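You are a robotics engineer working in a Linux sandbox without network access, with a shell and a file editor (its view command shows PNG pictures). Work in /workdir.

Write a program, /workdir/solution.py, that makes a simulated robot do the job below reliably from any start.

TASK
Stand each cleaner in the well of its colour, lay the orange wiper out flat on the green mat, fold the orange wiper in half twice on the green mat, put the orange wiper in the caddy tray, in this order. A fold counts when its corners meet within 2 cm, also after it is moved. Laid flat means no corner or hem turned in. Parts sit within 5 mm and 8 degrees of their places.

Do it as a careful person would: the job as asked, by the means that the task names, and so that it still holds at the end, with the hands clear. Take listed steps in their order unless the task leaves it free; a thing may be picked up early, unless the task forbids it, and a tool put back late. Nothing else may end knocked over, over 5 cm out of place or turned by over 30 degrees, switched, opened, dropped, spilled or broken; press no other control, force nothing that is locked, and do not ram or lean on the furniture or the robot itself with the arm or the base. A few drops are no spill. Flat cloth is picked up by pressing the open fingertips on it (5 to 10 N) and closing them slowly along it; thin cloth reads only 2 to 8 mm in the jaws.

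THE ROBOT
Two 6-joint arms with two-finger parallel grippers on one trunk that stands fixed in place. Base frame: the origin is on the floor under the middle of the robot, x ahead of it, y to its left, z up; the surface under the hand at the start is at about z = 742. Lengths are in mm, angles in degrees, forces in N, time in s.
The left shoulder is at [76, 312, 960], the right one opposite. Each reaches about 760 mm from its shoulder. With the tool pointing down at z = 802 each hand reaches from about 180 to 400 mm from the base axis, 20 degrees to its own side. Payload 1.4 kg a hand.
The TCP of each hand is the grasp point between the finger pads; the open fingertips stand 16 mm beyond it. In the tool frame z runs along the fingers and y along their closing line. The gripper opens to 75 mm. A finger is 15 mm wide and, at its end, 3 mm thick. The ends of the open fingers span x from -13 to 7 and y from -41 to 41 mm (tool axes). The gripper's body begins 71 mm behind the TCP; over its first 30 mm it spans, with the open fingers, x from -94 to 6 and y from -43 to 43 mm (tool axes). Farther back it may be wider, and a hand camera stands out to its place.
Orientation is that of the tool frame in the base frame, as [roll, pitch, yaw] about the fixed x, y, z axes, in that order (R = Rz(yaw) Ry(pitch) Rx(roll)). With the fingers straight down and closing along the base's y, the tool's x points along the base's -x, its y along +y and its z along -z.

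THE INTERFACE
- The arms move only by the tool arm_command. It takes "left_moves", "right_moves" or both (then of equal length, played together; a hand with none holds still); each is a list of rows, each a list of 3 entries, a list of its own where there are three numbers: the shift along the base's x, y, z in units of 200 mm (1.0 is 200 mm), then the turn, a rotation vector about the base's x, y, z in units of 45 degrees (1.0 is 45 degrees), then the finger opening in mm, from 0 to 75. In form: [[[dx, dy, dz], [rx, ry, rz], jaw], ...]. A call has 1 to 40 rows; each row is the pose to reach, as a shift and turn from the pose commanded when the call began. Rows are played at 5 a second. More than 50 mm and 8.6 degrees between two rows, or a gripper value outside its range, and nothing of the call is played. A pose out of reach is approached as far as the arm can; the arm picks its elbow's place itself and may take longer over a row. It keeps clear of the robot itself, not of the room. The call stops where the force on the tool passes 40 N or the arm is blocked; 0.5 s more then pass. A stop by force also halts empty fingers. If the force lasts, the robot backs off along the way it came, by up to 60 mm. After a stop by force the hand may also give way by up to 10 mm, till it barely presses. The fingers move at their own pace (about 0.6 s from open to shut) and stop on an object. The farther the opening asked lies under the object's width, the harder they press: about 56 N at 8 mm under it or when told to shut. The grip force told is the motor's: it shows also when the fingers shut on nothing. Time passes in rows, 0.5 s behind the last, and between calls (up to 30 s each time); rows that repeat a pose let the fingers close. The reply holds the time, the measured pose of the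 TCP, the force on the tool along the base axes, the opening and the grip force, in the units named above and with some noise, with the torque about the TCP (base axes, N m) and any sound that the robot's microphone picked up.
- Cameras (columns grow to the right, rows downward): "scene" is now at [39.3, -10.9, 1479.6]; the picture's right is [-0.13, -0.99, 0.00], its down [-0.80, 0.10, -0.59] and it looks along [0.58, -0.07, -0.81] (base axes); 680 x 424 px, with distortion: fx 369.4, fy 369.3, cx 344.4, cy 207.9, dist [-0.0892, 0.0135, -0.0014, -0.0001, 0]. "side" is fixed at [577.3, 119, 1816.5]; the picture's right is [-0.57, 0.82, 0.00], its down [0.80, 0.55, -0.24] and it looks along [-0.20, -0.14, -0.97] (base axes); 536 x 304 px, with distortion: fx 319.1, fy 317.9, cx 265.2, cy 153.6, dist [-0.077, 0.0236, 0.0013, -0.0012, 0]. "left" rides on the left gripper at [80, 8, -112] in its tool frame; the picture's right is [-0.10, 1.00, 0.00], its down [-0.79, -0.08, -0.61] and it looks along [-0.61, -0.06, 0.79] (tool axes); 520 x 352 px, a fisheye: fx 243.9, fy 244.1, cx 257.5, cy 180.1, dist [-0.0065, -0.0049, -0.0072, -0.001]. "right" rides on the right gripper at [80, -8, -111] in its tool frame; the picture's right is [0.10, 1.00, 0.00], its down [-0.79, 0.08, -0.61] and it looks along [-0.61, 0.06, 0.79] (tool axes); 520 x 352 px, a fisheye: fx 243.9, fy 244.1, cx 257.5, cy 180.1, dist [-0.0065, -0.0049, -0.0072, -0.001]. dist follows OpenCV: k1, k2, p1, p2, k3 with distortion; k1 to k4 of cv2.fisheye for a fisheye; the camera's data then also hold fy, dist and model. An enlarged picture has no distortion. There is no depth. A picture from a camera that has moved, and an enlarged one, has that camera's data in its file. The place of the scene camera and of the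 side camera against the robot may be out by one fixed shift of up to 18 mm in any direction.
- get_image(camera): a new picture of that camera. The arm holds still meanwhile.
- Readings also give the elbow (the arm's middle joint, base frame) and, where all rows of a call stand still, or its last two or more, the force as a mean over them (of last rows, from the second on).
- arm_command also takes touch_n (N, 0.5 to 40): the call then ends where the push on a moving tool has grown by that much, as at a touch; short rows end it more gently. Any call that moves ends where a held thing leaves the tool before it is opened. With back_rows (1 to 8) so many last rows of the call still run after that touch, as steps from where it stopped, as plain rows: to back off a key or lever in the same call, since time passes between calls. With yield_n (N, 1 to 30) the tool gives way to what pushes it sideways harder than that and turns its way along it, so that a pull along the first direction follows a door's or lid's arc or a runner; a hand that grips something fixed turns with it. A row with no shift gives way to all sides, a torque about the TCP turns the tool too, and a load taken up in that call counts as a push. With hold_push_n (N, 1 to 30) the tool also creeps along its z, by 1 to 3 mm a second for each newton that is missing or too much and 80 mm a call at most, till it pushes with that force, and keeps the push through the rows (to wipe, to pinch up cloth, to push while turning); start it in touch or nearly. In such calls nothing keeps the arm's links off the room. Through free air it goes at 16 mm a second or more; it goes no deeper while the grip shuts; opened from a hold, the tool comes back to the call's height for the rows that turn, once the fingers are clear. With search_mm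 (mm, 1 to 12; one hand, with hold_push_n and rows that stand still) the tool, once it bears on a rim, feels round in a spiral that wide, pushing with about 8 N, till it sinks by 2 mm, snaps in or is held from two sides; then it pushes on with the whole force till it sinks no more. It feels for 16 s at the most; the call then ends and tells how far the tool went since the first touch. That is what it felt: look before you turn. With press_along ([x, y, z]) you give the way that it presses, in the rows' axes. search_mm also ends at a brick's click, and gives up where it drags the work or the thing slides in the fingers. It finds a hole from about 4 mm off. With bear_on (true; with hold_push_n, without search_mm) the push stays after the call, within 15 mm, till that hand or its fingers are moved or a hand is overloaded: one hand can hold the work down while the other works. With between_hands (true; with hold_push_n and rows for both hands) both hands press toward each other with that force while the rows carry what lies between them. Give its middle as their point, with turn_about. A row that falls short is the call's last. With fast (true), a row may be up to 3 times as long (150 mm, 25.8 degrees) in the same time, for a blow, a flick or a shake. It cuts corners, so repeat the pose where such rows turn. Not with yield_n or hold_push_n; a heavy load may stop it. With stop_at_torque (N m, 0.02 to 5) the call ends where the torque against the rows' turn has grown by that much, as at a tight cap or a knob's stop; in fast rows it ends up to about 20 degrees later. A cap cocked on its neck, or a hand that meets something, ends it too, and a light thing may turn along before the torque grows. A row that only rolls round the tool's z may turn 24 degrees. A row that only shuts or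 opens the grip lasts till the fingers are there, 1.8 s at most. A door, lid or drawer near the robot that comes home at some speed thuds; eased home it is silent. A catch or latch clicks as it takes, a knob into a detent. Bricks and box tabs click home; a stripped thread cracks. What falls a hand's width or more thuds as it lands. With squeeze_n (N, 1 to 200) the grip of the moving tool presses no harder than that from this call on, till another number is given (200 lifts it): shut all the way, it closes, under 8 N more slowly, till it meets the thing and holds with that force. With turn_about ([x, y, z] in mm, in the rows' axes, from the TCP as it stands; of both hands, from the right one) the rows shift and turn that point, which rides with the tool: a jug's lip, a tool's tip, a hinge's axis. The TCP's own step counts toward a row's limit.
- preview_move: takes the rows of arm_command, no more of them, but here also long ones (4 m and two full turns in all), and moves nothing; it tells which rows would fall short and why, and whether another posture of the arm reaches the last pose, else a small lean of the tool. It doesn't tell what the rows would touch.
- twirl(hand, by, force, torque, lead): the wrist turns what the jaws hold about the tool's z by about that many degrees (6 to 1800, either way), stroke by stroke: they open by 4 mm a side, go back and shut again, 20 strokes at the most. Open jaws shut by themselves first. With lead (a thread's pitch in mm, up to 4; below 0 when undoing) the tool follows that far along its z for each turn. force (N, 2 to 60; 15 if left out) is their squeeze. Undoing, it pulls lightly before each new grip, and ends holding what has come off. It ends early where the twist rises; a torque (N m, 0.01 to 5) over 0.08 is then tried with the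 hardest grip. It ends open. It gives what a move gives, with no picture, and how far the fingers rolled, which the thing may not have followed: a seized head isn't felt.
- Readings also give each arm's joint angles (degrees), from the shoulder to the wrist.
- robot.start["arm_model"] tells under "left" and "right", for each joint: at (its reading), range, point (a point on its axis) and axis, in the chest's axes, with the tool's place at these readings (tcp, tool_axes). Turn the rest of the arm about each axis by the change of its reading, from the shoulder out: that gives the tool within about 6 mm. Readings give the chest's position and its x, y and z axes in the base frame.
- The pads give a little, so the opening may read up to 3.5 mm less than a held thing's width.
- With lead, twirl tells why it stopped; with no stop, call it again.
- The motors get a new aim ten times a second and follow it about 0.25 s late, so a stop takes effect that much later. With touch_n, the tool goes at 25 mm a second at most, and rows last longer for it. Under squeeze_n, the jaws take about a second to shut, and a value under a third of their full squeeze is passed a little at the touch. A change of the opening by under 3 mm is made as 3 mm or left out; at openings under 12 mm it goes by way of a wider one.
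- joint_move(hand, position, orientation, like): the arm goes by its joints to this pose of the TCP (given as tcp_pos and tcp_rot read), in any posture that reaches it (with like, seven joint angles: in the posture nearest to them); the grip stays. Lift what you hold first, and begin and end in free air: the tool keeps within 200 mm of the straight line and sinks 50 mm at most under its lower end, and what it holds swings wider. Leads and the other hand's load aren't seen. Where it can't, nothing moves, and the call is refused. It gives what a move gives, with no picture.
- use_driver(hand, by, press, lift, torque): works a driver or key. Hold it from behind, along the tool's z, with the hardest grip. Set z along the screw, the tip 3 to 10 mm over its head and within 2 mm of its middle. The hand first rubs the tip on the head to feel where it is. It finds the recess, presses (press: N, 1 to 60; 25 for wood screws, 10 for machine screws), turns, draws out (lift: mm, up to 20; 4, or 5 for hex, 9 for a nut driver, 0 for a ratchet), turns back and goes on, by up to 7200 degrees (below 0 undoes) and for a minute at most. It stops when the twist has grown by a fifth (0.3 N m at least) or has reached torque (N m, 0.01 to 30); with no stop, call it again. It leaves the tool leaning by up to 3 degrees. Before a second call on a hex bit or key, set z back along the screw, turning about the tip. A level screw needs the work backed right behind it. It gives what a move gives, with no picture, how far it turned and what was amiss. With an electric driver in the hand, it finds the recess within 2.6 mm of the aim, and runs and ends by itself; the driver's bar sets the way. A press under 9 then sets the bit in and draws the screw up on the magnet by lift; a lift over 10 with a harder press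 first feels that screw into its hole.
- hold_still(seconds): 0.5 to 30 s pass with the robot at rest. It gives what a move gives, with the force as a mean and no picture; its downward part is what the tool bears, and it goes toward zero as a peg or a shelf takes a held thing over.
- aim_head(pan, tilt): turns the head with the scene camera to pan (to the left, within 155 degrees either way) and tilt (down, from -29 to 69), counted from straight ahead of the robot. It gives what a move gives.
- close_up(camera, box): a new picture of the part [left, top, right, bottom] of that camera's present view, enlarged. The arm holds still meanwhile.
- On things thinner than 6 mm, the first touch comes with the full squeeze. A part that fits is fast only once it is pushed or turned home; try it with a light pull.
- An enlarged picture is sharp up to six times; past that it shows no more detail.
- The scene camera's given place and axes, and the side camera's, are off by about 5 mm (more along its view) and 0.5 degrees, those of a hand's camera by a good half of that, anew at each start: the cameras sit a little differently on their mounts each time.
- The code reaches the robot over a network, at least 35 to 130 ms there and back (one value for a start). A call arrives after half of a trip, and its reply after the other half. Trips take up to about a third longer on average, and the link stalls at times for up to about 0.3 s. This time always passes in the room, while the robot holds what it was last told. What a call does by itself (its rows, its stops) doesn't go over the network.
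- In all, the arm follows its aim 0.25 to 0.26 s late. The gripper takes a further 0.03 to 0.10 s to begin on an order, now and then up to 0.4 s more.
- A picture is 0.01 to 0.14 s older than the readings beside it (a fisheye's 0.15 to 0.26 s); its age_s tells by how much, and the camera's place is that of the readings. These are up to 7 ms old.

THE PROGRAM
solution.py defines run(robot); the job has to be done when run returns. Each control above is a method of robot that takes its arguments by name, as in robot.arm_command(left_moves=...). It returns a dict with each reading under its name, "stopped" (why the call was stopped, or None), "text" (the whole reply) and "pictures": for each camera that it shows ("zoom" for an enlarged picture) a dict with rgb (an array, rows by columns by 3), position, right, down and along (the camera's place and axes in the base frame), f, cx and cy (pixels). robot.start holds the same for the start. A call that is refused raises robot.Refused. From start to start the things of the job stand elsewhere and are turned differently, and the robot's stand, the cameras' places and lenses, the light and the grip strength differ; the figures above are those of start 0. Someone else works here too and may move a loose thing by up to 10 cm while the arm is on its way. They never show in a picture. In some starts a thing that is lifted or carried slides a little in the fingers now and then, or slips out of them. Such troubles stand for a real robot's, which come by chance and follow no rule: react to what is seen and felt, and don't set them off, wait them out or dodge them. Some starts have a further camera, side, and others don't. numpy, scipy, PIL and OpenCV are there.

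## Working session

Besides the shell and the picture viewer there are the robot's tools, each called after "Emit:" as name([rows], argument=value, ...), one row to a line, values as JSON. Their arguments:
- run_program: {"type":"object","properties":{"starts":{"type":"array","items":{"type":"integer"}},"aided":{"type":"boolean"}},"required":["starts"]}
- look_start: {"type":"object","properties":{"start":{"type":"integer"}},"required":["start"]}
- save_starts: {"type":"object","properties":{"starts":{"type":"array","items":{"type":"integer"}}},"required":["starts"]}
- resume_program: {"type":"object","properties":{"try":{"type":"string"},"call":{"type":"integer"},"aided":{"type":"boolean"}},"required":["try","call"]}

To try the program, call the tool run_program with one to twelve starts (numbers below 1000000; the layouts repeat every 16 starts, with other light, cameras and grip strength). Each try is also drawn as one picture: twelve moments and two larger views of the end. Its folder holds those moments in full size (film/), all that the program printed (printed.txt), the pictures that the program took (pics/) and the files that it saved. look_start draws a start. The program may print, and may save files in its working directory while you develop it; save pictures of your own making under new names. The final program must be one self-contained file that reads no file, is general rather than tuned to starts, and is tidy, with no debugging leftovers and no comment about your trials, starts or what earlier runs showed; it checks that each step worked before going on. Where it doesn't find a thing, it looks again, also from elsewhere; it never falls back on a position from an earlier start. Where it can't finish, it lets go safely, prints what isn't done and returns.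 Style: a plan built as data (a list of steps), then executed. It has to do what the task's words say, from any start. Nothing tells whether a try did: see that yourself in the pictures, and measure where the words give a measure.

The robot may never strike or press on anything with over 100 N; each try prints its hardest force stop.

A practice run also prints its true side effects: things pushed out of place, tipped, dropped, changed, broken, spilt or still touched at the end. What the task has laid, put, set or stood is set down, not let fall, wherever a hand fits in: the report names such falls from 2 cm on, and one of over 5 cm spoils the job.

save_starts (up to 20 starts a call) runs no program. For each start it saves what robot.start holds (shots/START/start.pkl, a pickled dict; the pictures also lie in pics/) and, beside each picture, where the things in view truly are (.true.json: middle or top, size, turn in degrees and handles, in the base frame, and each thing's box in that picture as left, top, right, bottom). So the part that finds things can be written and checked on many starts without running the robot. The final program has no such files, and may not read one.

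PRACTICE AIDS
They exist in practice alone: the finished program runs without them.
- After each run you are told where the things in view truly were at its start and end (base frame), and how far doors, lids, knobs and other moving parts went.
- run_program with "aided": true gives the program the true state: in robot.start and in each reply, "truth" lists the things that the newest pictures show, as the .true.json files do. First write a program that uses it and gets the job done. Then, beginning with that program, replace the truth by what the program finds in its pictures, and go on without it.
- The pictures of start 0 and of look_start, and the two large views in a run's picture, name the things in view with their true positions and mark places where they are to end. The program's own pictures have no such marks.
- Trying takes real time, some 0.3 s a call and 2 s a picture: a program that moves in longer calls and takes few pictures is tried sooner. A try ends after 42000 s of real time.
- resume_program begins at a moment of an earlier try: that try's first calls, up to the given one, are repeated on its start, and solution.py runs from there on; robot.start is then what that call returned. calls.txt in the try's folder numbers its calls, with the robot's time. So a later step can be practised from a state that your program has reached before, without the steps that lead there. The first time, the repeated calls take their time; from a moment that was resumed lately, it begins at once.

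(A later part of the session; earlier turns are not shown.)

```bash
cd /workdir; cat src/10_geometry.py src/20_rig.py
```

```text
"""Stand four cleaners in their wells, then spread, fold and stow a wiper.

Lengths are in mm and angles in degrees. Places are given in a frame that is
the robot's base frame as the scene camera sees it, levelled on the green mat.
"""
import contextlib
import functools
import itertools
from collections import namedtuple

import cv2
import numpy as np
from scipy import ndimage, optimize
from scipy.spatial import KDTree
from scipy.spatial.transform import Rotation

HANDS = ("left", "right")
OTHER = {"left": "right", "right": "left"}
SIDE = {"left": 1.0, "right": -1.0}
UP = np.array([0.0, 0.0, 1.0])

MAT_Z, MAT_SIZE = 742.0, 381.0
TABLE_Z = 740.0
WIPER_SIZE = 296.0
FINGERTIP = np.array([0.0, 0.0, 14.0])

Pose = namedtuple("Pose", "pos rot")


class Trouble(Exception):
    """A step did not work out."""


# ---------------------------------------------------------------- geometry

def vec(*parts):
    return np.hstack(parts).astype(float)


def length(v):
    return np.linalg.norm(v, axis=-1)


def unit(v):
    return v / np.maximum(length(v), 1e-9)[..., None]


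def heading(v):
    return np.degrees(np.arctan2(v[..., 1], v[..., 0]))


def toward(angle):
    angle = np.radians(angle)
    return np.stack([np.cos(angle), np.sin(angle)], axis=-1)


def leftward(v):
    return np.stack([-v[..., 1], v[..., 0]], axis=-1)


def wrap(angle, period=360.0):
    return (angle + period / 2) % period - period / 2


def at_height(xy, z):
    xy = np.asarray(xy, float)[..., :2]
    return np.concatenate([xy, np.broadcast_to(z, xy.shape[:-1])[..., None]], axis=-1)


def turn(rotvec):
    shape = np.shape(rotvec)[:-1] + (3, 3)
    return Rotation.from_rotvec(np.reshape(rotvec, (-1, 3)), degrees=True).as_matrix().reshape(shape)


def turn_between(start, end):
    return Rotation.from_matrix(end @ start.T).as_rotvec(degrees=True)


def tool(azimuth, lean):
    """Tool axes with a level closing line and the fingers leaning toward azimuth."""
    angles = np.stack(np.broadcast_arrays(azimuth, np.negative(lean)), axis=-1)
    return Rotation.from_euler("ZY", angles, degrees=True).as_matrix() * [-1.0, 1.0, -1.0]


def azimuth_of(pose):
    return heading(-leftward(pose.rot[:2, 1]))


def lean_of(pose):
    return np.degrees(np.arcsin(-pose.rot[2, 0]))


def tip_pose(point, rot):
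    """The pose that puts the fingertips at a point."""
    return Pose(point - rot @ FINGERTIP, rot)


def tip_of(pose):
    return pose.pos + pose.rot @ FINGERTIP


def stacked(poses):
    return Pose(*map(np.array, zip(*poses)))


def shifted(pose, shift):
    return Pose(pose.pos + shift, pose.rot)


def between(start, end, share):
    return Pose(start.pos + share * (end.pos - start.pos),
                turn(share * turn_between(start.rot, end.rot)) @ start.rot)


# --------------------------------------------------------- arm and gripper

class Arm:
    """The joints of one arm, and how far the hand truly lies from its readings."""

    LIMITS = np.array([[-110.0, -60, 26, -88, -70, -118], [110, 118, 170, 88, 70, 118]])
    WRIST, MOTOR = vec(44.0, 0.0, 166.3), 42.0  # from the wrist to the TCP; the radius of the wrist's motor
    SAG = vec(0, 0.065, 0.1, 0.25, 0.7, 0)  # degrees for each N m that a joint bears
    # The errors are: six joint zeros, shift and tilt of the base, turn and shift of the camera.
    USUAL_ERRORS = vec(0, -0.6, 0.3, np.zeros(6), 0.1, -0.7, np.zeros(6))
    ERROR_SPREAD = vec(0.5, 0.5, 0.5, 1.3, 1.5, 3, 5, 5, 5, 0.2, 0.3, 0.3, 0.3, 0.3, 2.8, 2.8, 2.8)

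    def __init__(self, hand):
        self.base = vec(60, 300 * SIDE[hand], 960)
        self.errors = self.USUAL_ERRORS

    def lower(self, by):
        """Take note that the hand is truly lower than was thought."""
        self.errors = self.errors - by * np.eye(len(self.errors))[8]

    def bearing(self, point):
        return heading(point[..., :2] - self.base[:2])

    def angles(self, pose):
        """Joint angles, from the base to the wrist, for one pose or an array of them."""
        upper_arm, forearm = 264.0, np.hypot(245.0, 60.0)
        wrist = pose.pos - pose.rot @ self.WRIST - self.base
        swing = heading(wrist)
        hand = turn(-np.multiply.outer(swing, UP)) @ pose.rot * [-1, 1, -1]
        pitch = np.arctan2(hand[..., 0, 2], hand[..., 2, 2])
        out = length(wrist[..., :2]) - 20.0 + 74.0 * np.sin(pitch)
        rise = wrist[..., 2] + 74.0 * np.cos(pitch)
        bend = np.arccos(np.clip((out ** 2 + rise ** 2 - upper_arm ** 2 - forearm ** 2)
                                 / (2 * upper_arm * forearm), -1, 1))
        shoulder = np.arctan2(out, rise) - np.arctan2(forearm * np.sin(bend), upper_arm + forearm * np.cos(bend))
        elbow = bend + np.arctan2(60.0, 245.0)
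        return np.degrees(np.stack([np.radians(swing), shoulder, elbow, pitch + np.pi - shoulder - elbow,
                                    -np.arcsin(np.clip(hand[..., 1, 2], -1, 1)),
                                    np.arctan2(hand[..., 1, 0], hand[..., 1, 1])], axis=-1))

    def links(self, angles):
        """Axis and place of each joint, and the pose of the tool."""
        axes, places, place, rot = [], [], self.base, np.eye(3)
        chain = ((2, (20, 0, 0)), (1, (0, 0, 264)), (1, (-60, 0, 245)),
                 (1, (0, 0, -74)), (0, (0, 0, 0)), (2, (-44, 0, -166.3)))
        for angle, (axis, link) in zip(angles - [0, 0, 0, 180, 0, 0], chain):
            axes.append(rot[:, axis])
            places.append(place)
            rot = rot @ turn(angle * np.eye(3)[axis])
            place = place + rot @ link
        return np.array(axes), np.array(places), Pose(place, rot * [-1, 1, -1])

    def slack(self, angles):
        """How far the joints stand from their readings."""
        axes, places, pose = self.links(angles)
        centres = np.vstack([(places[1:4] + places[2:5]) / 2,
                             places[4] + [[0, 0, 30], [15, 0, 90]] @ pose.rot.T])
        moments = np.cross(centres - places[:, None], -0.00981 * UP) * vec(1.2, 1.0, 0.4, 0.4, 0.7)[:, None]
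        return self.errors[:6] + self.SAG * np.triu(np.einsum("jmk,jk->jm", moments, axes), -1).sum(axis=1)

    def true(self, read):
        angles, tilt = self.angles(read), turn(vec(self.errors[9:11], 0))
        pose = self.links(angles + self.slack(angles))[2]
        return Pose(self.base + self.errors[6:9] + tilt @ (pose.pos - self.base), tilt @ pose.rot)

    def true_angles(self, pose):
        tilt = turn(vec(self.errors[9:11], 0))
        return self.angles(Pose(self.base + (pose.pos - self.base - self.errors[6:9]) @ tilt, tilt.T @ pose.rot))

    def told(self, pose):
        """What the arm has to read for the hand to be truly at this pose."""
        angles = self.true_angles(pose)
        return self.links(angles - self.slack(angles))[2]

    def room(self, pose):
        """Degrees left to the nearest joint limit; below 0 if out of reach."""
        angles = self.true_angles(pose) - self.errors[:6]
        return np.minimum(angles - self.LIMITS[0], self.LIMITS[1] - angles).min(axis=-1)

    def motor(self, pose):
        """The middle of the motor that stands out from the wrist, for one pose or an array of them."""
        wrist = pose.pos - pose.rot @ self.WRIST
        return wrist + 70 * unit(np.cross(pose.rot[..., 2], at_height(leftward(wrist[..., :2] - self.base[:2]), 0)))

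    def limbs(self, pose):
        """The upper arm, the forearm and the wrist, as obstacles to the other hand."""
        joints, motor = self.links(self.true_angles(pose))[1], self.motor(pose)
        return [Link(joints[1], joints[2], 60.0), Link(joints[2], joints[3], 55.0),
                Link(joints[3], motor, self.MOTOR), Link(joints[4], motor, self.MOTOR)]

    def clearance(self, pose, points, obstacles):
        """The least distance from points of the tool, and from the wrist's motor, to the obstacles."""
        motor = self.motor(pose)
        return np.min([clearance(pose, points, obstacles)]
                      + [thing.distance(motor) - self.MOTOR for thing in obstacles if not isinstance(thing, Wall)], axis=0)

    def camera(self, read, mount):
        """The true pose of a camera that is said to sit at mount in the tool frame."""
        pose = self.true(read)
        return Pose(pose.pos + pose.rot @ (mount.pos + self.errors[14:]),
                    pose.rot @ turn(self.errors[11:14]) @ mount.rot)

    def swing_to(self, start, end, draw):
        """Poses on the way that turns all joints evenly, with the hand drawn in on the way by draw."""
        first, last = self.angles(start), self.angles(end)
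        poses = []
        for share in np.linspace(0, 1, 21)[1:-1]:
            pose = self.links(first + (last - first) * share)[2]
            poses.append(shifted(pose, vec(-draw * np.sin(np.pi * share) * toward(self.bearing(pose.pos)), 0)))
        return poses + [end]


def gripper_points(opening):
    """Points on the surface of the hand, in the tool frame."""
    points = []
    for z, back, thick in ((15, -8, 3), (5, -13, 4), (-5, -21, 7), (-16, -30, 10), (-28, -41, 15),
                           (-39, -55, 22), (-48, -72, 29), (-55, -95, 31), (-70, -95, 31)):
        for x in np.linspace(back, 7, 2 + int(-back / 14)):
            points += [(x, side * (opening / 2 + out), z)
                       for side in (-1, 1) for out in np.linspace(0, thick, 2 + thick // 16)]
    points += itertools.product(np.linspace(-94, 6, 8), np.linspace(-46, 46, 7), (-64, -88))
    for z in (-105, -125, -145, -170, -200, -240):
        points += [(*(vec(-44, 0) + 32 * toward(angle)), z) for angle in range(0, 360, 30)]
    points += itertools.product(range(0, 70, 16), (-9, 9), [-126])
    points += itertools.product((75, 106), (-22, 0, 22), (-108, -141))
    return np.array(points, float)


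class Post(namedtuple("Post", "centre radius top")):
    """An upright cylinder that stands on the table."""

    def distance(self, points):
        flat = np.sqrt((points[..., 0] - self.centre[0]) ** 2 + (points[..., 1] - self.centre[1]) ** 2)
        return outside(flat - self.radius, points[..., 2] - self.top)


class Block(namedtuple("Block", "centre yaw half bottom top")):
    """An upright box."""

    def distance(self, points):
        (cos, sin), x, y = toward(self.yaw), points[..., 0] - self.centre[0], points[..., 1] - self.centre[1]
        flat = outside(abs(x * cos + y * sin) - self.half[0], abs(y * cos - x * sin) - self.half[1])
        return outside(flat, np.maximum(points[..., 2] - self.top, self.bottom - points[..., 2]))


class Wall(namedtuple("Wall", "point normal")):
    """An upright plane; the free side is the one that the normal points to."""

    def distance(self, points):
        return (points[..., :2] - self.point) @ self.normal


class Link(namedtuple("Link", "start end radius")):
    """A rod with round ends."""

    def distance(self, points):
        along = self.end - self.start
        share = np.clip((points - self.start) @ along / (along @ along), 0, 1)
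        return length(points - self.start - share[..., None] * along) - self.radius


class Cloud(KDTree):
    """A thing that is known by points on its surface."""

    def distance(self, points):
        return self.query(points, distance_upper_bound=90)[0].clip(max=90) - 8


def walls_between(tips):
    """For each hand, a wall half way to the other hand's fingertips, if that hand is at work too."""
    return {hand: [Wall((tip + tips[OTHER[hand]])[:2] / 2, unit((tip - tips[OTHER[hand]])[:2]))]
            if len(tips) > 1 else [] for hand, tip in tips.items()}


def outside(a, b):
    return np.sqrt(np.maximum(a, 0) ** 2 + np.maximum(b, 0) ** 2) + np.minimum(np.maximum(a, b), 0)


def placed(pose, points):
    """Where points of the tool are, for one pose or an array of them."""
    return points @ np.swapaxes(pose.rot, -1, -2) + pose.pos[..., None, :]


def clearance(pose, points, obstacles):
    """The least distance from points of the tool to the obstacles, for one pose or an array of them."""
    cloud = placed(pose, points)
    return np.min([thing.distance(cloud).min(axis=-1) for thing in obstacles], axis=0)


ROBOT_BODY = {"shelf": Block(vec(0, 0), 0.0, (173.0, 410.0), 800.0, 868.0),
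              "left shoulder": Post(vec(60, 300), 76.0, 1030.0), "right shoulder": Post(vec(60, -300), 76.0, 1030.0)}
TABLE = Block(vec(0, 0), 0.0, (2000.0, 2000.0), 0.0, MAT_Z)


# ------------------------------------------------------- cameras and motion

class Picture:
    """A picture together with the place and lens of its camera."""

    def __init__(self, data):
        self.rgb = data["rgb"]
        self.pos = np.array(data["position"], float)
        axes = np.array([data["right"], data["down"], data["along"]], float).T
        self.rot = Rotation.from_matrix(axes).as_matrix()
        self.lens = np.array([[data["f"], 0, data["cx"]], [0, data.get("fy", data["f"]), data["cy"]], [0, 0, 1.0]])
        self.dist = np.array(data["dist"], float) if "dist" in data else np.zeros(5)
        self.fisheye = data.get("model") == "fisheye"
        self.size = vec(self.rgb.shape[1], self.rgb.shape[0])

    def pixels(self, points):
        x, y, z = np.moveaxis((np.asarray(points, float) - self.pos) @ self.rot, -1, 0)
        if self.fisheye:
            off = np.maximum(np.hypot(x, y), 1e-9)
            angle = np.minimum(np.arctan2(off, z), 1.3)
            scale = angle * np.polyval(vec(self.dist[::-1], 1), angle ** 2) / off
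            x, y = x * scale, y * scale
        else:
            k1, k2, p1, p2, k3 = self.dist
            x, y = x / np.maximum(z, 1e-3), y / np.maximum(z, 1e-3)
            r2 = x * x + y * y
            scale = np.polyval([k3, k2, k1, 1], np.minimum(r2, 2.5))
            x, y = (x * scale + 2 * p1 * x * y + p2 * (r2 + 2 * x * x),
                    y * scale + 2 * p2 * x * y + p1 * (r2 + 2 * y * y))
        return np.stack([x, y], axis=-1) * self.lens.diagonal()[:2] + self.lens[:2, 2]

    def rays(self, pixels):
        pixels = np.asarray(pixels, float)
        flat = pixels.reshape(-1, 1, 2)
        if not len(flat):
            return np.zeros((0, 3))
        if self.fisheye:
            plane = cv2.fisheye.undistortPoints(flat, self.lens, self.dist)
        else:
            plane = cv2.undistortPointsIter(flat, self.lens, self.dist, None, None, (3, 20, 1e-6))
        return unit(at_height(plane.reshape(pixels.shape), 1.0)) @ self.rot.T

    def places(self, pixels, z):
        """Where the rays through these pixels come down to height z."""
        return strike(self.pos, self.rays(pixels), z)

    def inside(self, pixels, margin=0):
        return np.all((pixels >= margin) & (pixels <= self.size - 1 - margin), axis=-1)


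def strike(origin, rays, z):
    return origin[:2] + rays[..., :2] * ((z - origin[2]) / np.minimum(rays[..., 2], -1e-3))[..., None]


def sample(image, pixels):
    """Interpolated values of an image at any array of pixel places."""
    if image.ndim == 3:
        return np.stack([sample(image[..., k], pixels) for k in range(image.shape[2])], axis=-1)
    return ndimage.map_coordinates(image, [pixels[..., 1], pixels[..., 0]], np.float32, order=1, mode="nearest")


class Rig:
    """The robot, with the corrections found for its arms and its scene camera."""

    def __init__(self, robot):
        self.robot = robot
        self.state = dict(robot.start)
        self.arms = {hand: Arm(hand) for hand in HANDS}
        self.jaw = {hand: min(75.0, self.width(hand)) for hand in HANDS}
        self.scene_error = Pose(np.zeros(3), np.eye(3))
        self.lenses = dict(robot.start["pictures"])
        self.mounts = {hand: self.mount(hand, Picture(self.lenses[hand])) for hand in HANDS}

    def call(self, control, **arguments):
        try:
            reply = getattr(self.robot, control)(**arguments)
        except self.robot.Refused as refusal:
            raise Trouble(f"{control} was refused: {refusal}") from None
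        self.state.update(reply)
        return reply

    def reading(self, hand):
        return Pose(vec(self.state[hand + "_tcp_pos"]),
                    Rotation.from_euler("xyz", self.state[hand + "_tcp_rot"], degrees=True).as_matrix())

    def pose(self, hand):
        return self.arms[hand].true(self.reading(hand))

    def tip(self, hand):
        return tip_of(self.pose(hand))

    def width(self, hand):
        return self.state[hand + "_width"]

    def mount(self, hand, picture):
        read = self.reading(hand)
        return Pose((picture.pos - read.pos) @ read.rot, read.rot.T @ picture.rot)

    def placed(self, camera, data):
        picture = Picture(data)
        if camera == "scene":
            picture.pos, picture.rot = picture.pos + self.scene_error.pos, self.scene_error.rot @ picture.rot
        else:
            picture.pos, picture.rot = self.arms[camera].camera(self.reading(camera), self.mount(camera, picture))
        return picture

    def look(self, camera):
        self.lenses[camera] = self.call("get_image", camera=camera)["pictures"][camera]
        return self.placed(camera, self.lenses[camera])

    def view(self, camera):
        """The geometry of a camera's whole view as it is now, without a new picture."""
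        picture = self.placed(camera, self.lenses[camera])
        if camera != "scene":
            picture.pos, picture.rot = self.arms[camera].camera(self.reading(camera), self.mounts[camera])
        return picture

    def look_at(self, camera, points):
        """An enlarged picture that takes in these points."""
        view = self.view(camera)
        pixels = np.clip(view.pixels(points).reshape(-1, 2), 0, view.size)
        middle = (pixels.min(axis=0) + pixels.max(axis=0)) / 2
        half = np.minimum(np.maximum(np.ptp(pixels, axis=0) / 2 + 2, view.size / 12), view.size / 2)
        middle = np.clip(middle, half, view.size - half)
        box = [int(edge) for edge in vec(middle - half, middle + half)]
        return self.placed(camera, self.call("close_up", camera=camera, box=box)["pictures"]["zoom"])

    def wait(self, seconds):
        self.call("hold_still", seconds=seconds)

    def play(self, tracks, jaws=None, **options):
        """Play one reading a row for each hand in tracks; tell why the motion stopped, if it did."""
        count = len(next(iter(tracks.values())))
        openings = {hand: np.broadcast_to((jaws or {}).get(hand, self.jaw[hand]), count) for hand in tracks}
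        origins, done = {hand: self.reading(hand) for hand in tracks}, 0
        while done < count:
            rows = {hand: np.array([[(pose.pos - origins[hand].pos) / 200, turn_between(origins[hand].rot, pose.rot) / 45]
                                    for pose in track[done:done + 40]]) for hand, track in tracks.items()}
            # A call holds 40 rows at most, and its turn is kept well under half a circle.
            take = min(np.argmax(np.append(length(part[:, 1]) > 2.2, True)) for part in rows.values())
            stopped = self.call("arm_command", **options, **{
                hand + "_moves": [row.tolist() + [float(jaw)] for row, jaw in zip(part[:take], openings[hand][done:])]
                for hand, part in rows.items()})["stopped"]
            done += take
            origins = {hand: track[done - 1] for hand, track in tracks.items()}
            self.jaw.update({hand: float(openings[hand][done - 1]) for hand in tracks})
            if stopped:
                return stopped
            for hand, goal in origins.items():
                if "hold_push_n" not in options and length(self.reading(hand).pos - goal.pos) > 38:
                    return f"the {hand} hand fell short"
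        return None

    def try_move(self, routes, step=44.0, jaws=None, **options):
        """Lead the hands through their waypoints together, at up to step mm a row; tell why they stopped early."""
        routes = {hand: [self.reading(hand)] + [self.arms[hand].told(pose) for pose in
                                                (route if isinstance(route, list) else [route])]
                  for hand, route in routes.items()}
        legs = np.max([[max(length(b.pos - a.pos) / step, length(turn_between(a.rot, b.rot)) / 7.4, 1e-3)
                        for a, b in zip(route, route[1:])] for route in routes.values()], axis=0)
        ends = np.cumsum(vec(0, legs))
        pace = np.ones(int(np.ceil(ends[-1])) + (1 if ends[-1] > 2 else 0))
        pace[[0, -1]] = 0.5 if ends[-1] > 2 else 1.0
        marks = np.interp(np.cumsum(pace) / pace.sum() * ends[-1], ends, np.arange(len(ends)))
        leg = np.minimum(marks.astype(int), len(legs) - 1)
        tracks = {hand: [between(route[k], route[k + 1], mark - k) for k, mark in zip(leg, marks)]
                  for hand, route in routes.items()}
        return self.play(tracks, jaws, **options)

    def move(self, routes, step=44.0, jaws=None, **options):
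        stopped = self.try_move(routes, step, jaws, **options)
        if stopped:
            raise Trouble(f"a move ended early: {stopped}")

    def nudge(self, hand, pose):
        """Make a short move and let the hand come to rest."""
        start, goal = self.reading(hand), self.arms[hand].told(pose)
        count = 1 + int(max(length(goal.pos - start.pos) / 8, length(turn_between(start.rot, goal.rot)) / 4))
        stopped = self.play({hand: [between(start, goal, (k + 1) / count) for k in range(count)] + [goal]})
        if stopped:
            raise Trouble(f"a move ended early: {stopped}")

    def settle(self, poses, within=1.5):
        """Correct the hands till they rest at these poses."""
        for _ in range(4):
            if max(length(tip_of(pose) - self.tip(hand)) for hand, pose in poses.items()) < within:
                return
            self.move(poses, step=15)

    def stand(self, jaws, **options):
        """Play rows that stand still; jaws holds each hand's openings, one a row."""
        return self.play({hand: [self.reading(hand)] * len(row) for hand, row in jaws.items()}, jaws, **options)
```

```bash
cd /workdir; cat src/30_vision.py src/40_bench.py; cat dev/last.sh dev/lastn.sh; cat dev/seq.py; cat dev/top.py; cat dev/sw.py
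```

```text
# ------------------------------------------------------------------- seeing

# Hue from, hue to, least saturation and least brightness.
COLOURS = {"mat": (80, 185, 0.12, 0.14), "orange": (15, 36, 0.5, 0.14), "red": (-15, 15, 0.6, 0.14),
           "blue": (195, 235, 0.45, 0.14), "green": (105, 160, 0.48, 0.14), "yellow": (35.5, 58, 0.52, 0.26)}


def hsv(rgb):
    shape = rgb.shape
    return cv2.cvtColor(np.float32(rgb).reshape(-1, 1, 3) / 255, cv2.COLOR_RGB2HSV).reshape(shape)


def coloured(rgb, colour):
    low, high, saturation, brightness = COLOURS[colour]
    hue, sat, value = np.moveaxis(hsv(rgb), -1, 0)
    return (abs(wrap(hue - (low + high) / 2)) < (high - low) / 2) & (sat > saturation) & (value > brightness)


def mask_of(picture, colour):
    smooth = cv2.GaussianBlur(np.float32(picture.rgb), (0, 0), 0.8)
    return ndimage.binary_opening(coloured(smooth, colour))


def largest(mask):
    labels, count = ndimage.label(mask)
    return labels == 1 + np.argmax(np.bincount(labels.ravel(), minlength=count + 2)[1:])


def outline(mask):
    contours = cv2.findContours(np.uint8(mask), cv2.RETR_EXTERNAL, cv2.CHAIN_APPROX_NONE)[0]
    return max(contours, key=len)[:, 0].astype(float) if contours else np.zeros((0, 2))


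def mat_border(picture):
    """Pixels on the line between the mat and the bare table."""
    border = outline(largest(mask_of(picture, "mat")))
    if len(border) < 100:
        return border[:0]
    normal = leftward(unit(np.roll(border, -3, axis=0) - np.roll(border, 3, axis=0)))
    across = border[:, None] + normal[:, None] * np.arange(-4, 4.1, 0.25)[:, None]
    rgb = sample(picture.rgb, across)
    grey = rgb.mean(axis=-1)
    dark, light = grey[:, :4].mean(axis=1), grey[:, -4:].mean(axis=1)
    good = (light > dark + 35) & (rgb[:, -1, 2] > 0.72 * light) & picture.inside(border, 5)
    share = np.clip((grey - dark[:, None]) / np.maximum(light - dark, 1)[:, None], 0, 1)
    return (border + normal * (4.125 - 0.25 * share.sum(axis=1))[:, None])[good]


def mat_misfit(origin, rays, centre, yaw):
    """By what angle, in mrad, each ray misses the border of the mat."""
    place = strike(origin, rays, MAT_Z)
    offset, axis = place - centre, toward(yaw)
    miss = np.maximum(abs(offset @ axis), abs(offset @ leftward(axis))) - MAT_SIZE / 2
    return 1000 * miss / length(at_height(place, MAT_Z) - origin)


def robust_fit(misses, start, scales, prior=lambda x: (), weight=1.0):
    """Least squares in which misses beyond each of the scales in turn count less and less."""
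    def residuals(x, scale):
        miss = misses(x)
        return vec(weight * scale * np.sign(miss) * np.sqrt(np.log1p((miss / scale) ** 2)), prior(x))

    for scale in scales:
        start = optimize.least_squares(residuals, start, args=(scale,), x_scale="jac", max_nfev=40).x
    return start


def finger_end(brightness, near):
    """The pixel place of the topmost point of the dark finger that ends near this pixel."""
    grid = near + np.stack(np.meshgrid(np.arange(-22, 22.1, 0.25), np.arange(-20, 32.1, 0.25)), axis=-1)
    patch = sample(brightness, grid)
    dark = np.percentile(patch, 6)
    finger = largest(patch < dark + 0.35 * (np.percentile(patch, 55) - dark))
    return grid[finger][:12].mean(axis=0)


# ---------------------------------------------------------------- the bench

class Bench:
    """What is known about the things on the table, and safe ways among them."""

    TILTS = [at_height(tilt * toward(way), 0) for tilt in (0, 5, 10, 15, 21, 28, 35, 42, 50, 58, 66, 75, 85)
             for way in np.arange(0, 360, 20 if tilt else 360)]
    SWIVELS = np.outer((-70, -50, -35, -20, -10, 0, 10, 20, 35, 50, 70), UP)
    BENDS = (turn(TILTS)[:, None] @ turn(SWIVELS)).reshape(-1, 3, 3)
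    BEND_TURNS = turn_between(np.eye(3), BENDS)
    BEND_COST = np.hypot(length(TILTS)[:, None], 1.3 * length(SWIVELS)).ravel()

    # Other people's things, from the middle of the mat: how far ahead and to the left, half the size, and the top.
    NEIGHBOURS = {"test box": (315, 890, (150, 400), 850), "contactor": (315, 960, (170, 400), 925),
                  "test chart": (350, 890, (110, 400), 1400), "shirts": (14, -800, (135, 405), 825)}

    def __init__(self, rig):
        self.rig = rig
        self.mat, self.mat_yaw, self.tray = None, 0.0, None
        self.things, self.untrue = dict(ROBOT_BODY), list(HANDS)

    def on_mat(self, ahead, left):
        axis = toward(self.mat_yaw)
        return self.mat + np.multiply.outer(ahead, axis) + np.multiply.outer(left, leftward(axis))

    def obstacles(self, but=()):
        return [thing for name, thing in self.things.items() if name not in but]

    def cheapest(self, hand, poses, cost, body, walls=(), gap=12.0, after=None):
        """Of an array of poses, the one of least cost and risk that leaves a gap from body to everything, or None.

        The gap has to be there also on the way from the pose before."""
        order, best = np.argsort(cost)[:np.isfinite(cost).sum()], (np.inf, None)
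        for part in np.split(order, np.arange(8, len(order), 48)):
            if not len(part) or cost[part[0]] >= best[0]:
                break
            some = Pose(poses.pos[part], poses.rot[part])
            way = [some] if after is None else [between(after, some, share) for share in (0.3, 0.55, 0.8, 1)]
            arm = self.rig.arms[hand]
            clear = np.min([arm.clearance(pose, body, self.obstacles()) for pose in way], axis=0)
            least = np.min([clear, clearance(some, body[body[:, 2] < -35], [TABLE])]
                           + [arm.clearance(some, body, [wall]) for wall in walls], axis=0)
            total = np.where(least > gap, cost[part] + 1.5 * np.maximum(26 - clear, 0), np.inf)
            if total.min() < best[0]:
                best = total.min(), Pose(*(field[np.argmin(total)] for field in some))
        return best[1]

    def aloft(self, hand, tip, rot, room=9.0, walls=(), opening=20, after=None, stiffness=(0, 0, 0)):
        """A pose with the fingertips at a point, turned from rot, and from the pose before, as little as can be.

        stiffness adds to the cost of turning about each of the tool's axes."""
        poses = tip_pose(tip, self.BENDS @ rot)
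        cost = (self.BEND_COST + 15 * np.maximum(room - self.rig.arms[hand].room(poses), 0)
                + abs(self.BEND_TURNS @ rot) @ stiffness)
        if after is not None:
            cost = cost + 0.7 * length(turn_between(after.rot, poses.rot))
        cost[cost > cost.min() + 120] = np.inf
        choice = functools.partial(self.cheapest, hand, poses, cost, gripper_points(opening))
        pose = choice(walls, 12, after) or choice(walls, 4, after) or choice((), 4, after) or choice((), 8)
        if pose is None:
            raise Trouble(f"the {hand} hand has no room at {np.round(tip)}")
        return pose

    def risk(self, arm, poses, body, but):
        """How little room each of an array of poses leaves to the things on the table."""
        return np.maximum(28 - arm.clearance(poses, body, self.obstacles(but)), 0) ** 2

    def way_up(self, hand, pose, height, body, but):
        """The pose at a height to which a straight way from this pose is the safest, and its risk."""
        arm, rise = self.rig.arms[hand], height - tip_of(pose)[2]
        if rise <= 0:
            return pose, 0.0
        shifts = at_height([back * toward(arm.bearing(pose.pos) + 180 + swerve) for swerve in (0, -45, 45)
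                            for back in (0, 30, 60, 100, 140, 190, 240, -40, -80)], rise)
        ways = Pose(pose.pos + shifts[:, None] * np.linspace(0.125, 1, 8)[:, None], pose.rot)
        reached = arm.room(ways).min(axis=1) > min(arm.room(pose), 5) - 1
        if not reached.any():
            return self.aloft(hand, at_height(tip_of(pose), height), pose.rot, 4), 300.0
        risk = (self.risk(arm, Pose(ways.pos[reached], pose.rot), body, but).sum(axis=1)
                + 0.3 * length(shifts[reached, :2]))
        return shifted(pose, shifts[reached][np.argmin(risk)]), risk.min()

    def route(self, hand, goal, load=(), but=()):
        """Waypoints that lead up, across and down to the goal, clear of everything."""
        arm, now = self.rig.arms[hand], self.rig.pose(hand)
        body = np.vstack([gripper_points(60), *load])
        best = np.inf, None
        for height in range(820, 1011, 20):
            (first, up), (last, down) = (self.way_up(hand, pose, height, body, but) for pose in (now, goal))
            for draw in (0, 35, 70, 115, 170):
                across = arm.swing_to(first, last, draw)
                way = stacked(across[:-1])
                lacks = np.maximum([30 - clearance(way, body, [TABLE]), 5 * (3 - arm.room(way))], 0) ** 2
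                risk = 2 * (self.risk(arm, way, body, but).sum() + lacks.sum()) + up + down + height - 820 + draw / 2
                if risk < best[0]:
                    best = risk, [first] + across + [goal]
                if best[0] <= height - 800 + draw / 2:
                    break
            if best[0] <= height - 800:
                break
        return best[1]

    def travel(self, goals, jaws=None):
        """Bring the hands to their goals, one after the other."""
        rig = self.rig
        for hand, goal in goals.items():
            other, things = rig.pose(OTHER[hand]), self.things
            self.things = {**things, **dict(enumerate(rig.arms[OTHER[hand]].limbs(other))),
                           "other hand": Cloud(placed(other, gripper_points(rig.jaw[OTHER[hand]])))}
            route, self.things = self.route(hand, goal), things
            rig.move({hand: route}, jaws=jaws)

    def park(self, *hands):
        """Raise the hands and draw them aside, out of the scene camera's way."""
        self.travel({hand: Pose(vec(300, 490 * SIDE[hand], 960), tool(0, 0)) for hand in hands})

    def stand_back(self):
        self.park(*HANDS)

    def find_mat(self):
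        """Turn the head to the mat, find its place and level the scene camera on it."""
        rig = self.rig
        self.stand_back()
        picture = Picture(rig.lenses["scene"])
        for pan in (None, 0, -35, 35):
            if pan is not None:
                rig.call("aim_head", pan=pan, tilt=58)
                picture = rig.look("scene")
            border = mat_border(picture)
            if len(border) > 100:
                break
        else:
            raise Trouble("the green mat is not to be seen")
        rough = np.median(picture.places(border, MAT_Z), axis=0)
        rig.call("aim_head", pan=float(heading(rough + [100, 100])), tilt=58)
        picture = rig.look("scene")
        rays = picture.rays(mat_border(picture))
        centre, _, yaw = cv2.minAreaRect(np.float32(strike(picture.pos, rays, MAT_Z)))

        def misses(x):
            return mat_misfit(picture.pos + UP * x[3], rays @ turn(vec(x[4:], 0)).T, x[:2], x[2])

        x = robust_fit(misses, vec(centre, wrap(yaw, 90), 0, 0, 0), (20, 1.5), lambda x: vec(x[3] / 30, x[4:] * 3))
        if np.median(abs(misses(x))) > 1.5:
            raise Trouble("the green mat does not have the outline it should")
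        self.mat, self.mat_yaw = x[:2], x[2]
        rig.scene_error = Pose(UP * x[3], turn(vec(x[4:], 0)))
        for name, (ahead, left, half, top) in self.NEIGHBOURS.items():
            self.things[name] = Block(self.on_mat(ahead, left), self.mat_yaw, half, TABLE_Z, top)

    def true_arm(self, hand):
        """Find how far a hand lies from its readings, by its camera's views of the mat and of its own fingers."""
        rig, arm, views, brightness = self.rig, self.rig.arms[hand], [], 0
        for swerve, lean, height in ((55, 25, 930), (35, -5, 990), (5, 32, 935), (-10, 0, 930),
                                     (-35, 25, 990), (-60, 0, 950)):
            azimuth = arm.bearing(self.mat) + swerve * SIDE[hand]
            back = min((height - 640) * np.tan(np.radians(lean + 24)) - 90, 160)
            spot = self.mat - back * toward(azimuth)
            spot[0] = np.clip(spot[0], 270 + lean, 450)
            self.travel({hand: self.aloft(hand, at_height(spot, height), tool(azimuth, lean))}, {hand: 75})
            picture = Picture(rig.call("get_image", camera=hand)["pictures"][hand])
            brightness = np.maximum(brightness, picture.rgb.max(axis=-1))
            border = mat_border(picture)[::3]
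            if len(border) > 40:
                views.append((rig.reading(hand), rig.mount(hand, picture), picture.rays(border) @ picture.rot))
        if len(views) < 3:
            raise Trouble(f"the {hand} hand's camera does not show the mat")
        picture.pos, picture.rot = mount = rig.mount(hand, picture)
        ends = np.array([vec(5, side * (rig.width(hand) / 2 + 2.5), 16) for side in (-1, 1)])
        seen = np.array([finger_end(brightness, near) for near in picture.pixels(ends)])
        KEEP('calib_' + hand, dict(views=views, brightness=brightness, picture=picture.__dict__, ends=ends, seen=seen, mat=self.mat, yaw=self.mat_yaw))

        def misses(x):
            arm.errors = Arm.USUAL_ERRORS + x * Arm.ERROR_SPREAD
            cameras = [(arm.camera(read, mount), rays) for read, mount, rays in views]
            return vec(*[mat_misfit(eye.pos, rays @ eye.rot.T, self.mat, self.mat_yaw) for eye, rays in cameras])

        def prior(x):
            errors = x * Arm.ERROR_SPREAD
            picture.pos, picture.rot = mount.pos + errors[14:], turn(errors[11:14]) @ mount.rot
            return vec(x, (picture.pixels(ends) - seen).ravel() / 0.7)

        x = robust_fit(misses, np.zeros(len(Arm.ERROR_SPREAD)), (60, 15, 4), prior, weight=1 / 12)
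        LOG(hand, len(views), 'errors', x, np.median(abs(misses(x))))
        if np.median(abs(misses(x))) > 4:
            raise Trouble(f"the {hand} hand's pictures do not agree with its readings")
        self.park(hand)

    def true_arms(self):
        for hand in list(self.untrue):
            self.true_arm(hand)
            self.untrue.remove(hand)
#!/bin/bash
cd /workdir; R=$(ls -d runs/* | tail -1); echo $R; cut -c1-190 $R/dev.log | grep -v "flaps\|== look"; rm -f v/m.png; python mont.py v/m.png ${1:-4} ${2:-0.6} $(ls $R/my/*.jpg | grep -v "${3:-look}")
#!/bin/bash
# lastn.sh N cols scale include-regex [log-regex]
cd /workdir; RS=$(ls -d runs/* | tail -$1); for R in $RS; do echo $R; cut -c1-190 $R/dev.log | grep -E "${5:-.}"; done; rm -f v/m.png; python mont.py v/m.png $2 $3 $(for R in $RS; do ls $R/my/*.jpg | grep -E "$4"; done)
import sys,glob,re
for f in sorted(glob.glob(f'/workdir/runs/{sys.argv[1]}_*/dev.log'),key=lambda f:int(f.split('start')[1].split('/')[0])):
    out=[]
    for l in open(f):
        m=re.search(r'== (\w+) ([\d.]+) C .* d (\[.*\]) top .* open ([\d.]+)',l)
        if m and m[1] in('half','quarter','tray'): d=eval(m[3]); out.append(f"{m[1][0].upper()}{sorted(d)[:2] if m[1]=='half' else max(d)}".replace(' ',''))
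        elif m and m[1] not in('look','trouble'): out.append(f"{m[1][0]}{round(100*float(m[4]))}")
        elif 'TROUBLE' in l: out.append('!'+('miss' if 'missed' in l else 'slip' if 'left the tool' in l or 'slipped' in l else l.split('TROUBLE')[1].strip()[:34].replace(' ','_')))
        elif 'FLAT' in l: out.append('~F' if 'NEARLY' in l else 'F')
        elif 'SEATED' in l: out.append('|')
        elif 'CRASH' in l: out.append('CRASH')
    print(f.split('start')[1].split('/')[0],*out)
"""top.py RUN tagregex minopen maxopen cols px [starts] : rectified top views"""
import re
from L import *
from PIL import Image
def grid(T,cols,out='/workdir/v/m.png'):
    h=max(t.shape[0] for t in T); w=max(t.shape[1] for t in T); T=[np.pad(t,((0,h-t.shape[0]),(0,w-t.shape[1]),(0,0))) for t in T]; T+=[T[0]*0]*(-len(T)%cols)
    Image.fromarray(np.vstack([np.hstack(T[i:i+cols]) for i in range(0,len(T),cols)])).save(out)
def files(run,tag,starts=()):
    return [f for d in sorted(glob.glob(f'/workdir/runs/{run}_*'),key=lambda f:int(f.split('start')[1])) if not starts or d.split('start')[1] in starts for f in sorted(glob.glob(d+'/my/*.pkl')) if re.fullmatch(tag,f.split('/')[-1][4:-4])]
def name(f): return f.split('start')[1].split('/')[0]+'/'+f.split('/')[-1][:-4].lstrip('0')
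def topview(f,px,half=185):
    p,d=load(f); e=d['extra']; t=d['truth']['orange wiper']; c=np.array(t['own_corners'])+vec(e['mat']-d['truth']['green mat']['top'][:2],0); mid=(e['border'].max(0)+e['border'].min(0))/2
    s=np.linspace(half,-half,px); G=mid+np.stack(np.meshgrid(s,s,indexing='ij'),-1); im=sample(p.rgb,p.pixels(at_height(G,745.))); im=np.ascontiguousarray(np.uint8(np.clip(im*235/np.percentile(im[px//3:2*px//3,px//3:2*px//3,0],95),0,255)))
    P=lambda xy:tuple(np.int32((half-(xy-mid))[::-1]/2/half*px))
    for k,q in enumerate(c):
        a=P(p.places(p.pixels(q),745.)); cv2.circle(im,a,2,(0,0,255),-1); cv2.putText(im,f'{k}:{q[2]-743:.0f}',(int(np.clip(a[0]-10+(18 if a[0]<px/2 else -22),0,px-30)),a[1]+(26 if a[1]<px/2 else -18)),0,.36,(0,0,160))
    for q in e.get('spots',[]): cv2.drawMarker(im,P(q),(255,255,255),0,7)
    cv2.putText(im,f"{name(f)} {100*t['lies_open']:.0f}",(2,10),0,.38,(255,255,0)); return im
if __name__=='__main__':
    a=sys.argv; F=[f for f in files(a[1],a[2],a[7:]) if load(f)[1]['extra'] and float(a[3])<=load(f)[1]['truth']['orange wiper']['lies_open']<=float(a[4])]
    grid([topview(f,int(a[6])) for f in F],int(a[5])); print(len(F))
"""sw.py RUN tag cols px [starts]: top view of the corner region"""
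from top import *
def view(f,px,half=115):
    p,d=load(f); e=d['extra']; t=d['truth']['orange wiper']; c=np.array(t['own_corners'])+vec(e['mat']-d['truth']['green mat']['top'][:2],0); mid=(e['border'].max(0)+e['border'].min(0))/2
    s=np.linspace(half,-half,px); G=mid+np.stack(np.meshgrid(s,s,indexing='ij'),-1); im=sample(p.rgb,p.pixels(at_height(G,745.))); im=np.ascontiguousarray(np.uint8(np.clip(im*235/np.percentile(im[px//3:2*px//3,px//3:2*px//3,0],95),0,255)))
    P=lambda xy:tuple(np.int32((half-(xy-mid))[::-1]/2/half*px))
    for k,q in enumerate(c):
        a=P(p.places(p.pixels(q),745.)); cv2.circle(im,a,2,(0,0,255),-1); cv2.putText(im,f'{k}:{q[2]-743:.0f}',(a[0]+4,a[1]-6-12*k),0,.36,(0,0,160))
    cv2.putText(im,f"{name(f)}",(2,10),0,.38,(255,255,0)); return im
if __name__=='__main__':
    a=sys.argv; F=files(a[1],a[2],a[5:]); grid([view(f,int(a[4])) for f in F],int(a[3])); print(len(F))
```

```bash
cd /workdir; ls -d runs/08[5-9]* runs/09*; cd dev; python seq.py 084; for r in 085 086 087 088; do echo $r; cut -c1-200 ../runs/${r}_*/dev.log | grep -E "==" | head -5; done
```

```text
runs/085_start142
runs/086_start142
runs/087_start142
runs/088_start138
runs/089_start142
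runs/090_start138
runs/091_start142
runs/092_start138
runs/093_start138
133 | d34 d42 l72 l86 l94 !miss l79 l81 l95 s95 l97 s96 l84 l97 F H[3,4] s26 T58
134 | d30 l34 l34 l46 l33 l69 l68 l59 l63 l75 l92 s92 l85 l93 s93 l95 CRASH
135 | d43 l46 l50 l72 !miss l86 l92 s92 l93 s94 l70 l72 l75 !miss l80 l86 l91 l95 CRASH
136 !the_contact_cleaner_can_does_not_g | d32 l59 l96 l98 s98 F H[3,3] s26 T19 T19 d29 d42 l70 l88 s92 l97 F H[8,15] s25 T27 T27 d28 d41 l37 CRASH
137 | d32 l48 l72 l93 l95 !a_hand_has_met_something:_stopped_ !a_hand_has_met_something:_stopped_ !a_hand_has_met_something:_stopped_ l95 s95 F H[17,23] s28 d21 d25 l44 l41 l35 l38 d24 CRASH
138 | d49 d43 l74 l98 s97 F H[6,11] s27 T19
139 !slip
140 | d26 d28 d36 l57 l96 F H[5,32] s26 d21 d30 l46 l42 l57 l66 l96 s97 s97 l98 s98 l97 s97 F H[7,18] !time_limit
142 | d30 l36 !miss l52 l65 l74 l97 s96 F H[4,26] s26 T30
145 | d36 d39 l92 s92 s92 l97 s97 F H[13,33] l88 l98 s98 l95 s96 s96 l98 s98 F H[7,11] s26 T24
146 | d37 d41 l70 l93 s94 s93 l97 s98 l94 l95 s97 l95 F H[26,39] l87 s87 l95 s95 F H[13,13] s27 T30
147 | d29 l32 !miss l34 d24 d32 l55 l74 l89 s90 s89 l96 s96 F H[8,9] s27 T36
085
[1 t585] == look 0.961 C [[253, 28, 743], [540, 26, 752], [537, -248, 765], [267, -260, 753]] d [287, 274, 270, 288, 396, 395] top 765.0 open 0.96
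[20 t614] == after 0.898 C [[255, 20, 743], [540, 26, 751], [522, -246, 772], [295, -266, 753]] d [285, 273, 228, 288, 378, 381] top 772.0 open 0.9
086
[1 t585] == look 0.961 C [[253, 28, 743], [540, 26, 752], [537, -248, 765], [267, -260, 753]] d [287, 274, 270, 288, 396, 395] top 765.0 open 0.96
[18 t611] == after 0.942 C [[254, 26, 743], [540, 25, 752], [564, -246, 748], [278, -262, 754]] d [286, 272, 286, 289, 412, 388] top 758.0 open 0.94
087
[1 t585] == look 0.961 C [[253, 28, 743], [540, 26, 752], [537, -248, 765], [267, -260, 753]] d [287, 274, 270, 288, 396, 395] top 765.0 open 0.96
088
[1 t396] == look 0.978 C [[231, -309, 743], [235, -17, 743], [530, -30, 750], [520, -304, 753]] d [292, 295, 274, 289, 409, 404] top 754.0 open 0.97
[20 t432] == after 0.978 C [[231, -309, 743], [235, -17, 743], [531, -26, 743], [514, -299, 752]] d [292, 296, 273, 283, 412, 396] top 752.0 open 0.98
```

```bash
cd /workdir/dev; cat fold1.py | head -30; python fold1.py 084 | cut -c1-220
```

```text
import sys,glob,re
for run in sys.argv[1:]:
  for f in sorted(glob.glob(f'/workdir/runs/{run}_*/dev.log')):
    on=False
    for l in open(f):
        if 'FLAT' in l: on=True; out=[f.split('/')[-2][:3]+'/'+f.split('start')[1].split('/')[0]]; T={}; top=None
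        if on and top is None and '== ' in l: c=eval(re.search(r' C (.*) d ',l)[1]); top=[q[0]>400 for q in c]
        if not on: continue
        m=re.search(r'(down|shut) (?:\[(.*?)\] )?(left|right) tip \[(.*?)\]',l)
        if m:
            x=float(m[4].split()[0])
            if m[1]=='down': T[m[3]]=float(m[2].split()[0])
            else: out.append(f"{m[3][0]}dx{x-T[m[3]]:+.0f}")
        m=re.search(r'overhang (left|right) \[(.*?)\] (\S+)',l)
        if m: out.append(f"{m[1][0]}{[round(float(x)) for x in m[2].split()]}")
        if 'TROUBLE' in l: print(*out,'TROUBLE'); on=False
        m=re.search(r'== half (\S+) C (.*) d ',l)
        if m:
            c=sorted(eval(m[2]),key=lambda q:-q[1]); o=eval(m[2])
            for pair in (c[:2],c[2:]):
                pair.sort(key=lambda q:top[o.index(q)]); out.append(tuple(a-b for a,b in zip(*pair)))
            out.append(m[1])
        if 'half?' in l: print(*out,l.split('half?')[1].strip()); on=False
084/133 rdx-2 ldx+2 l[-131, 134] r[-128, 134] (3, 3, 0) (1, 3, 2) 0.504 [151.4 297.9 147.5 292.7] [3.2 0.7 1.3 5.2]
084/136 ldx-2 rdx+6 l[-133, 136] r[-133, 135] (-2, -3, 0) (0, -2, 3) 0.497 [148.2 292.9 146.3 297.6] [5.2 1.9 1.  6.5]
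084/136 rdx+3 ldx-2 l[-131, 132] r[-134, 134] (-2, -8, 0) (1, 3, 15) 0.493 [149.1 292.5 145.1 293.9] [3.1 1.7 0.5 5.6]
084/137 ldx+1 rdx-1 l[-138, 124] r[-121, 133] ldx-0 l[-109, 127] ldx-2 l[-108, 120] (17, -16, 4) (13, -11, 2) 0.511 [162.1 302.5 135.5 304.7] [9.6 5.2 0.9 5.2]
084/138 ldx+1 rdx+2 l[-138, 137] r[-130, 131] (-11, -3, -2) (-1, -3, 6) 0.513 [151.8 297.2 150.4 299.3] [5.3 1.1 0.8 6.5]
084/140 ldx-1 rdx-2 l[-132, 135] r[-120, 135] (0, -3, 4) (32, -2, 0) 0.492 [154.5 286.1 144.5 294.6] [ 5.6 14.4  1.3  4.6]
084/140 ldx+2 rdx-0 l[-111, 138] r[-130, 128] ldx+0 l[-119, 106] ldx-3 l[-108, 117] (-3, 6, 3) (-9, 9, 13) 0.492 [146.1 291.1 149.9 300.8] [18.9  6.   1.1  9.9]
084/142 rdx+0 ldx+3 l[-128, 140] r[-136, 134] (-2, 4, 0) (9, 11, 22) 0.500 [152.9 288.8 145.8 298. ] [7.4 5.2 0.3 6.6]
084/145 ldx-2 rdx+4 l[-148, 130] r[-133, 131] ldx-1 l[-106, 139] ldx-1 l[-109, 129] ldx-8 l[-108, 125] (9, 27, 18) (0, 13, 4) 0.508 [153.5 299.5 148.1 305.5] [ 5.4  2.7 10.8 24.6]
084/145 ldx-4 rdx+0 l[-137, 136] r[-130, 135] (-3, -3, 11) (2, 1, 7) 0.513 [154.5 299.  147.6 297.6] [4.5 2.5 0.9 5.7]
084/146 ldx+4 rdx+2 l[-122, 142] r[-127, 124] ldx+2 l[-125, 109] ldx+5 l[-118, 107] ldx+5 l[-112, 104] (-33, -22, 0) (-1, -26, 0) 0.525 [152.6 300.7 151.1 320.8] [ 3.9 10.7  3.1 27.2]
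084/146 ldx+7 rdx+3 l[-123, 126] r[-126, 134] (-8, -11, 0) (4, -13, 0) 0.510 [148.4 297.6 150.8 305.8] [ 3.9  9.7  5.6 12.5]
084/147 rdx+3 ldx-3 l[-140, 132] r[-130, 132] ldx+4 l[-129, 137] (-3, -8, 1) (-4, -8, 1) 0.514 [152.  302.7 146.8 297.8] [4.3 5.1 0.1 4.7]
```

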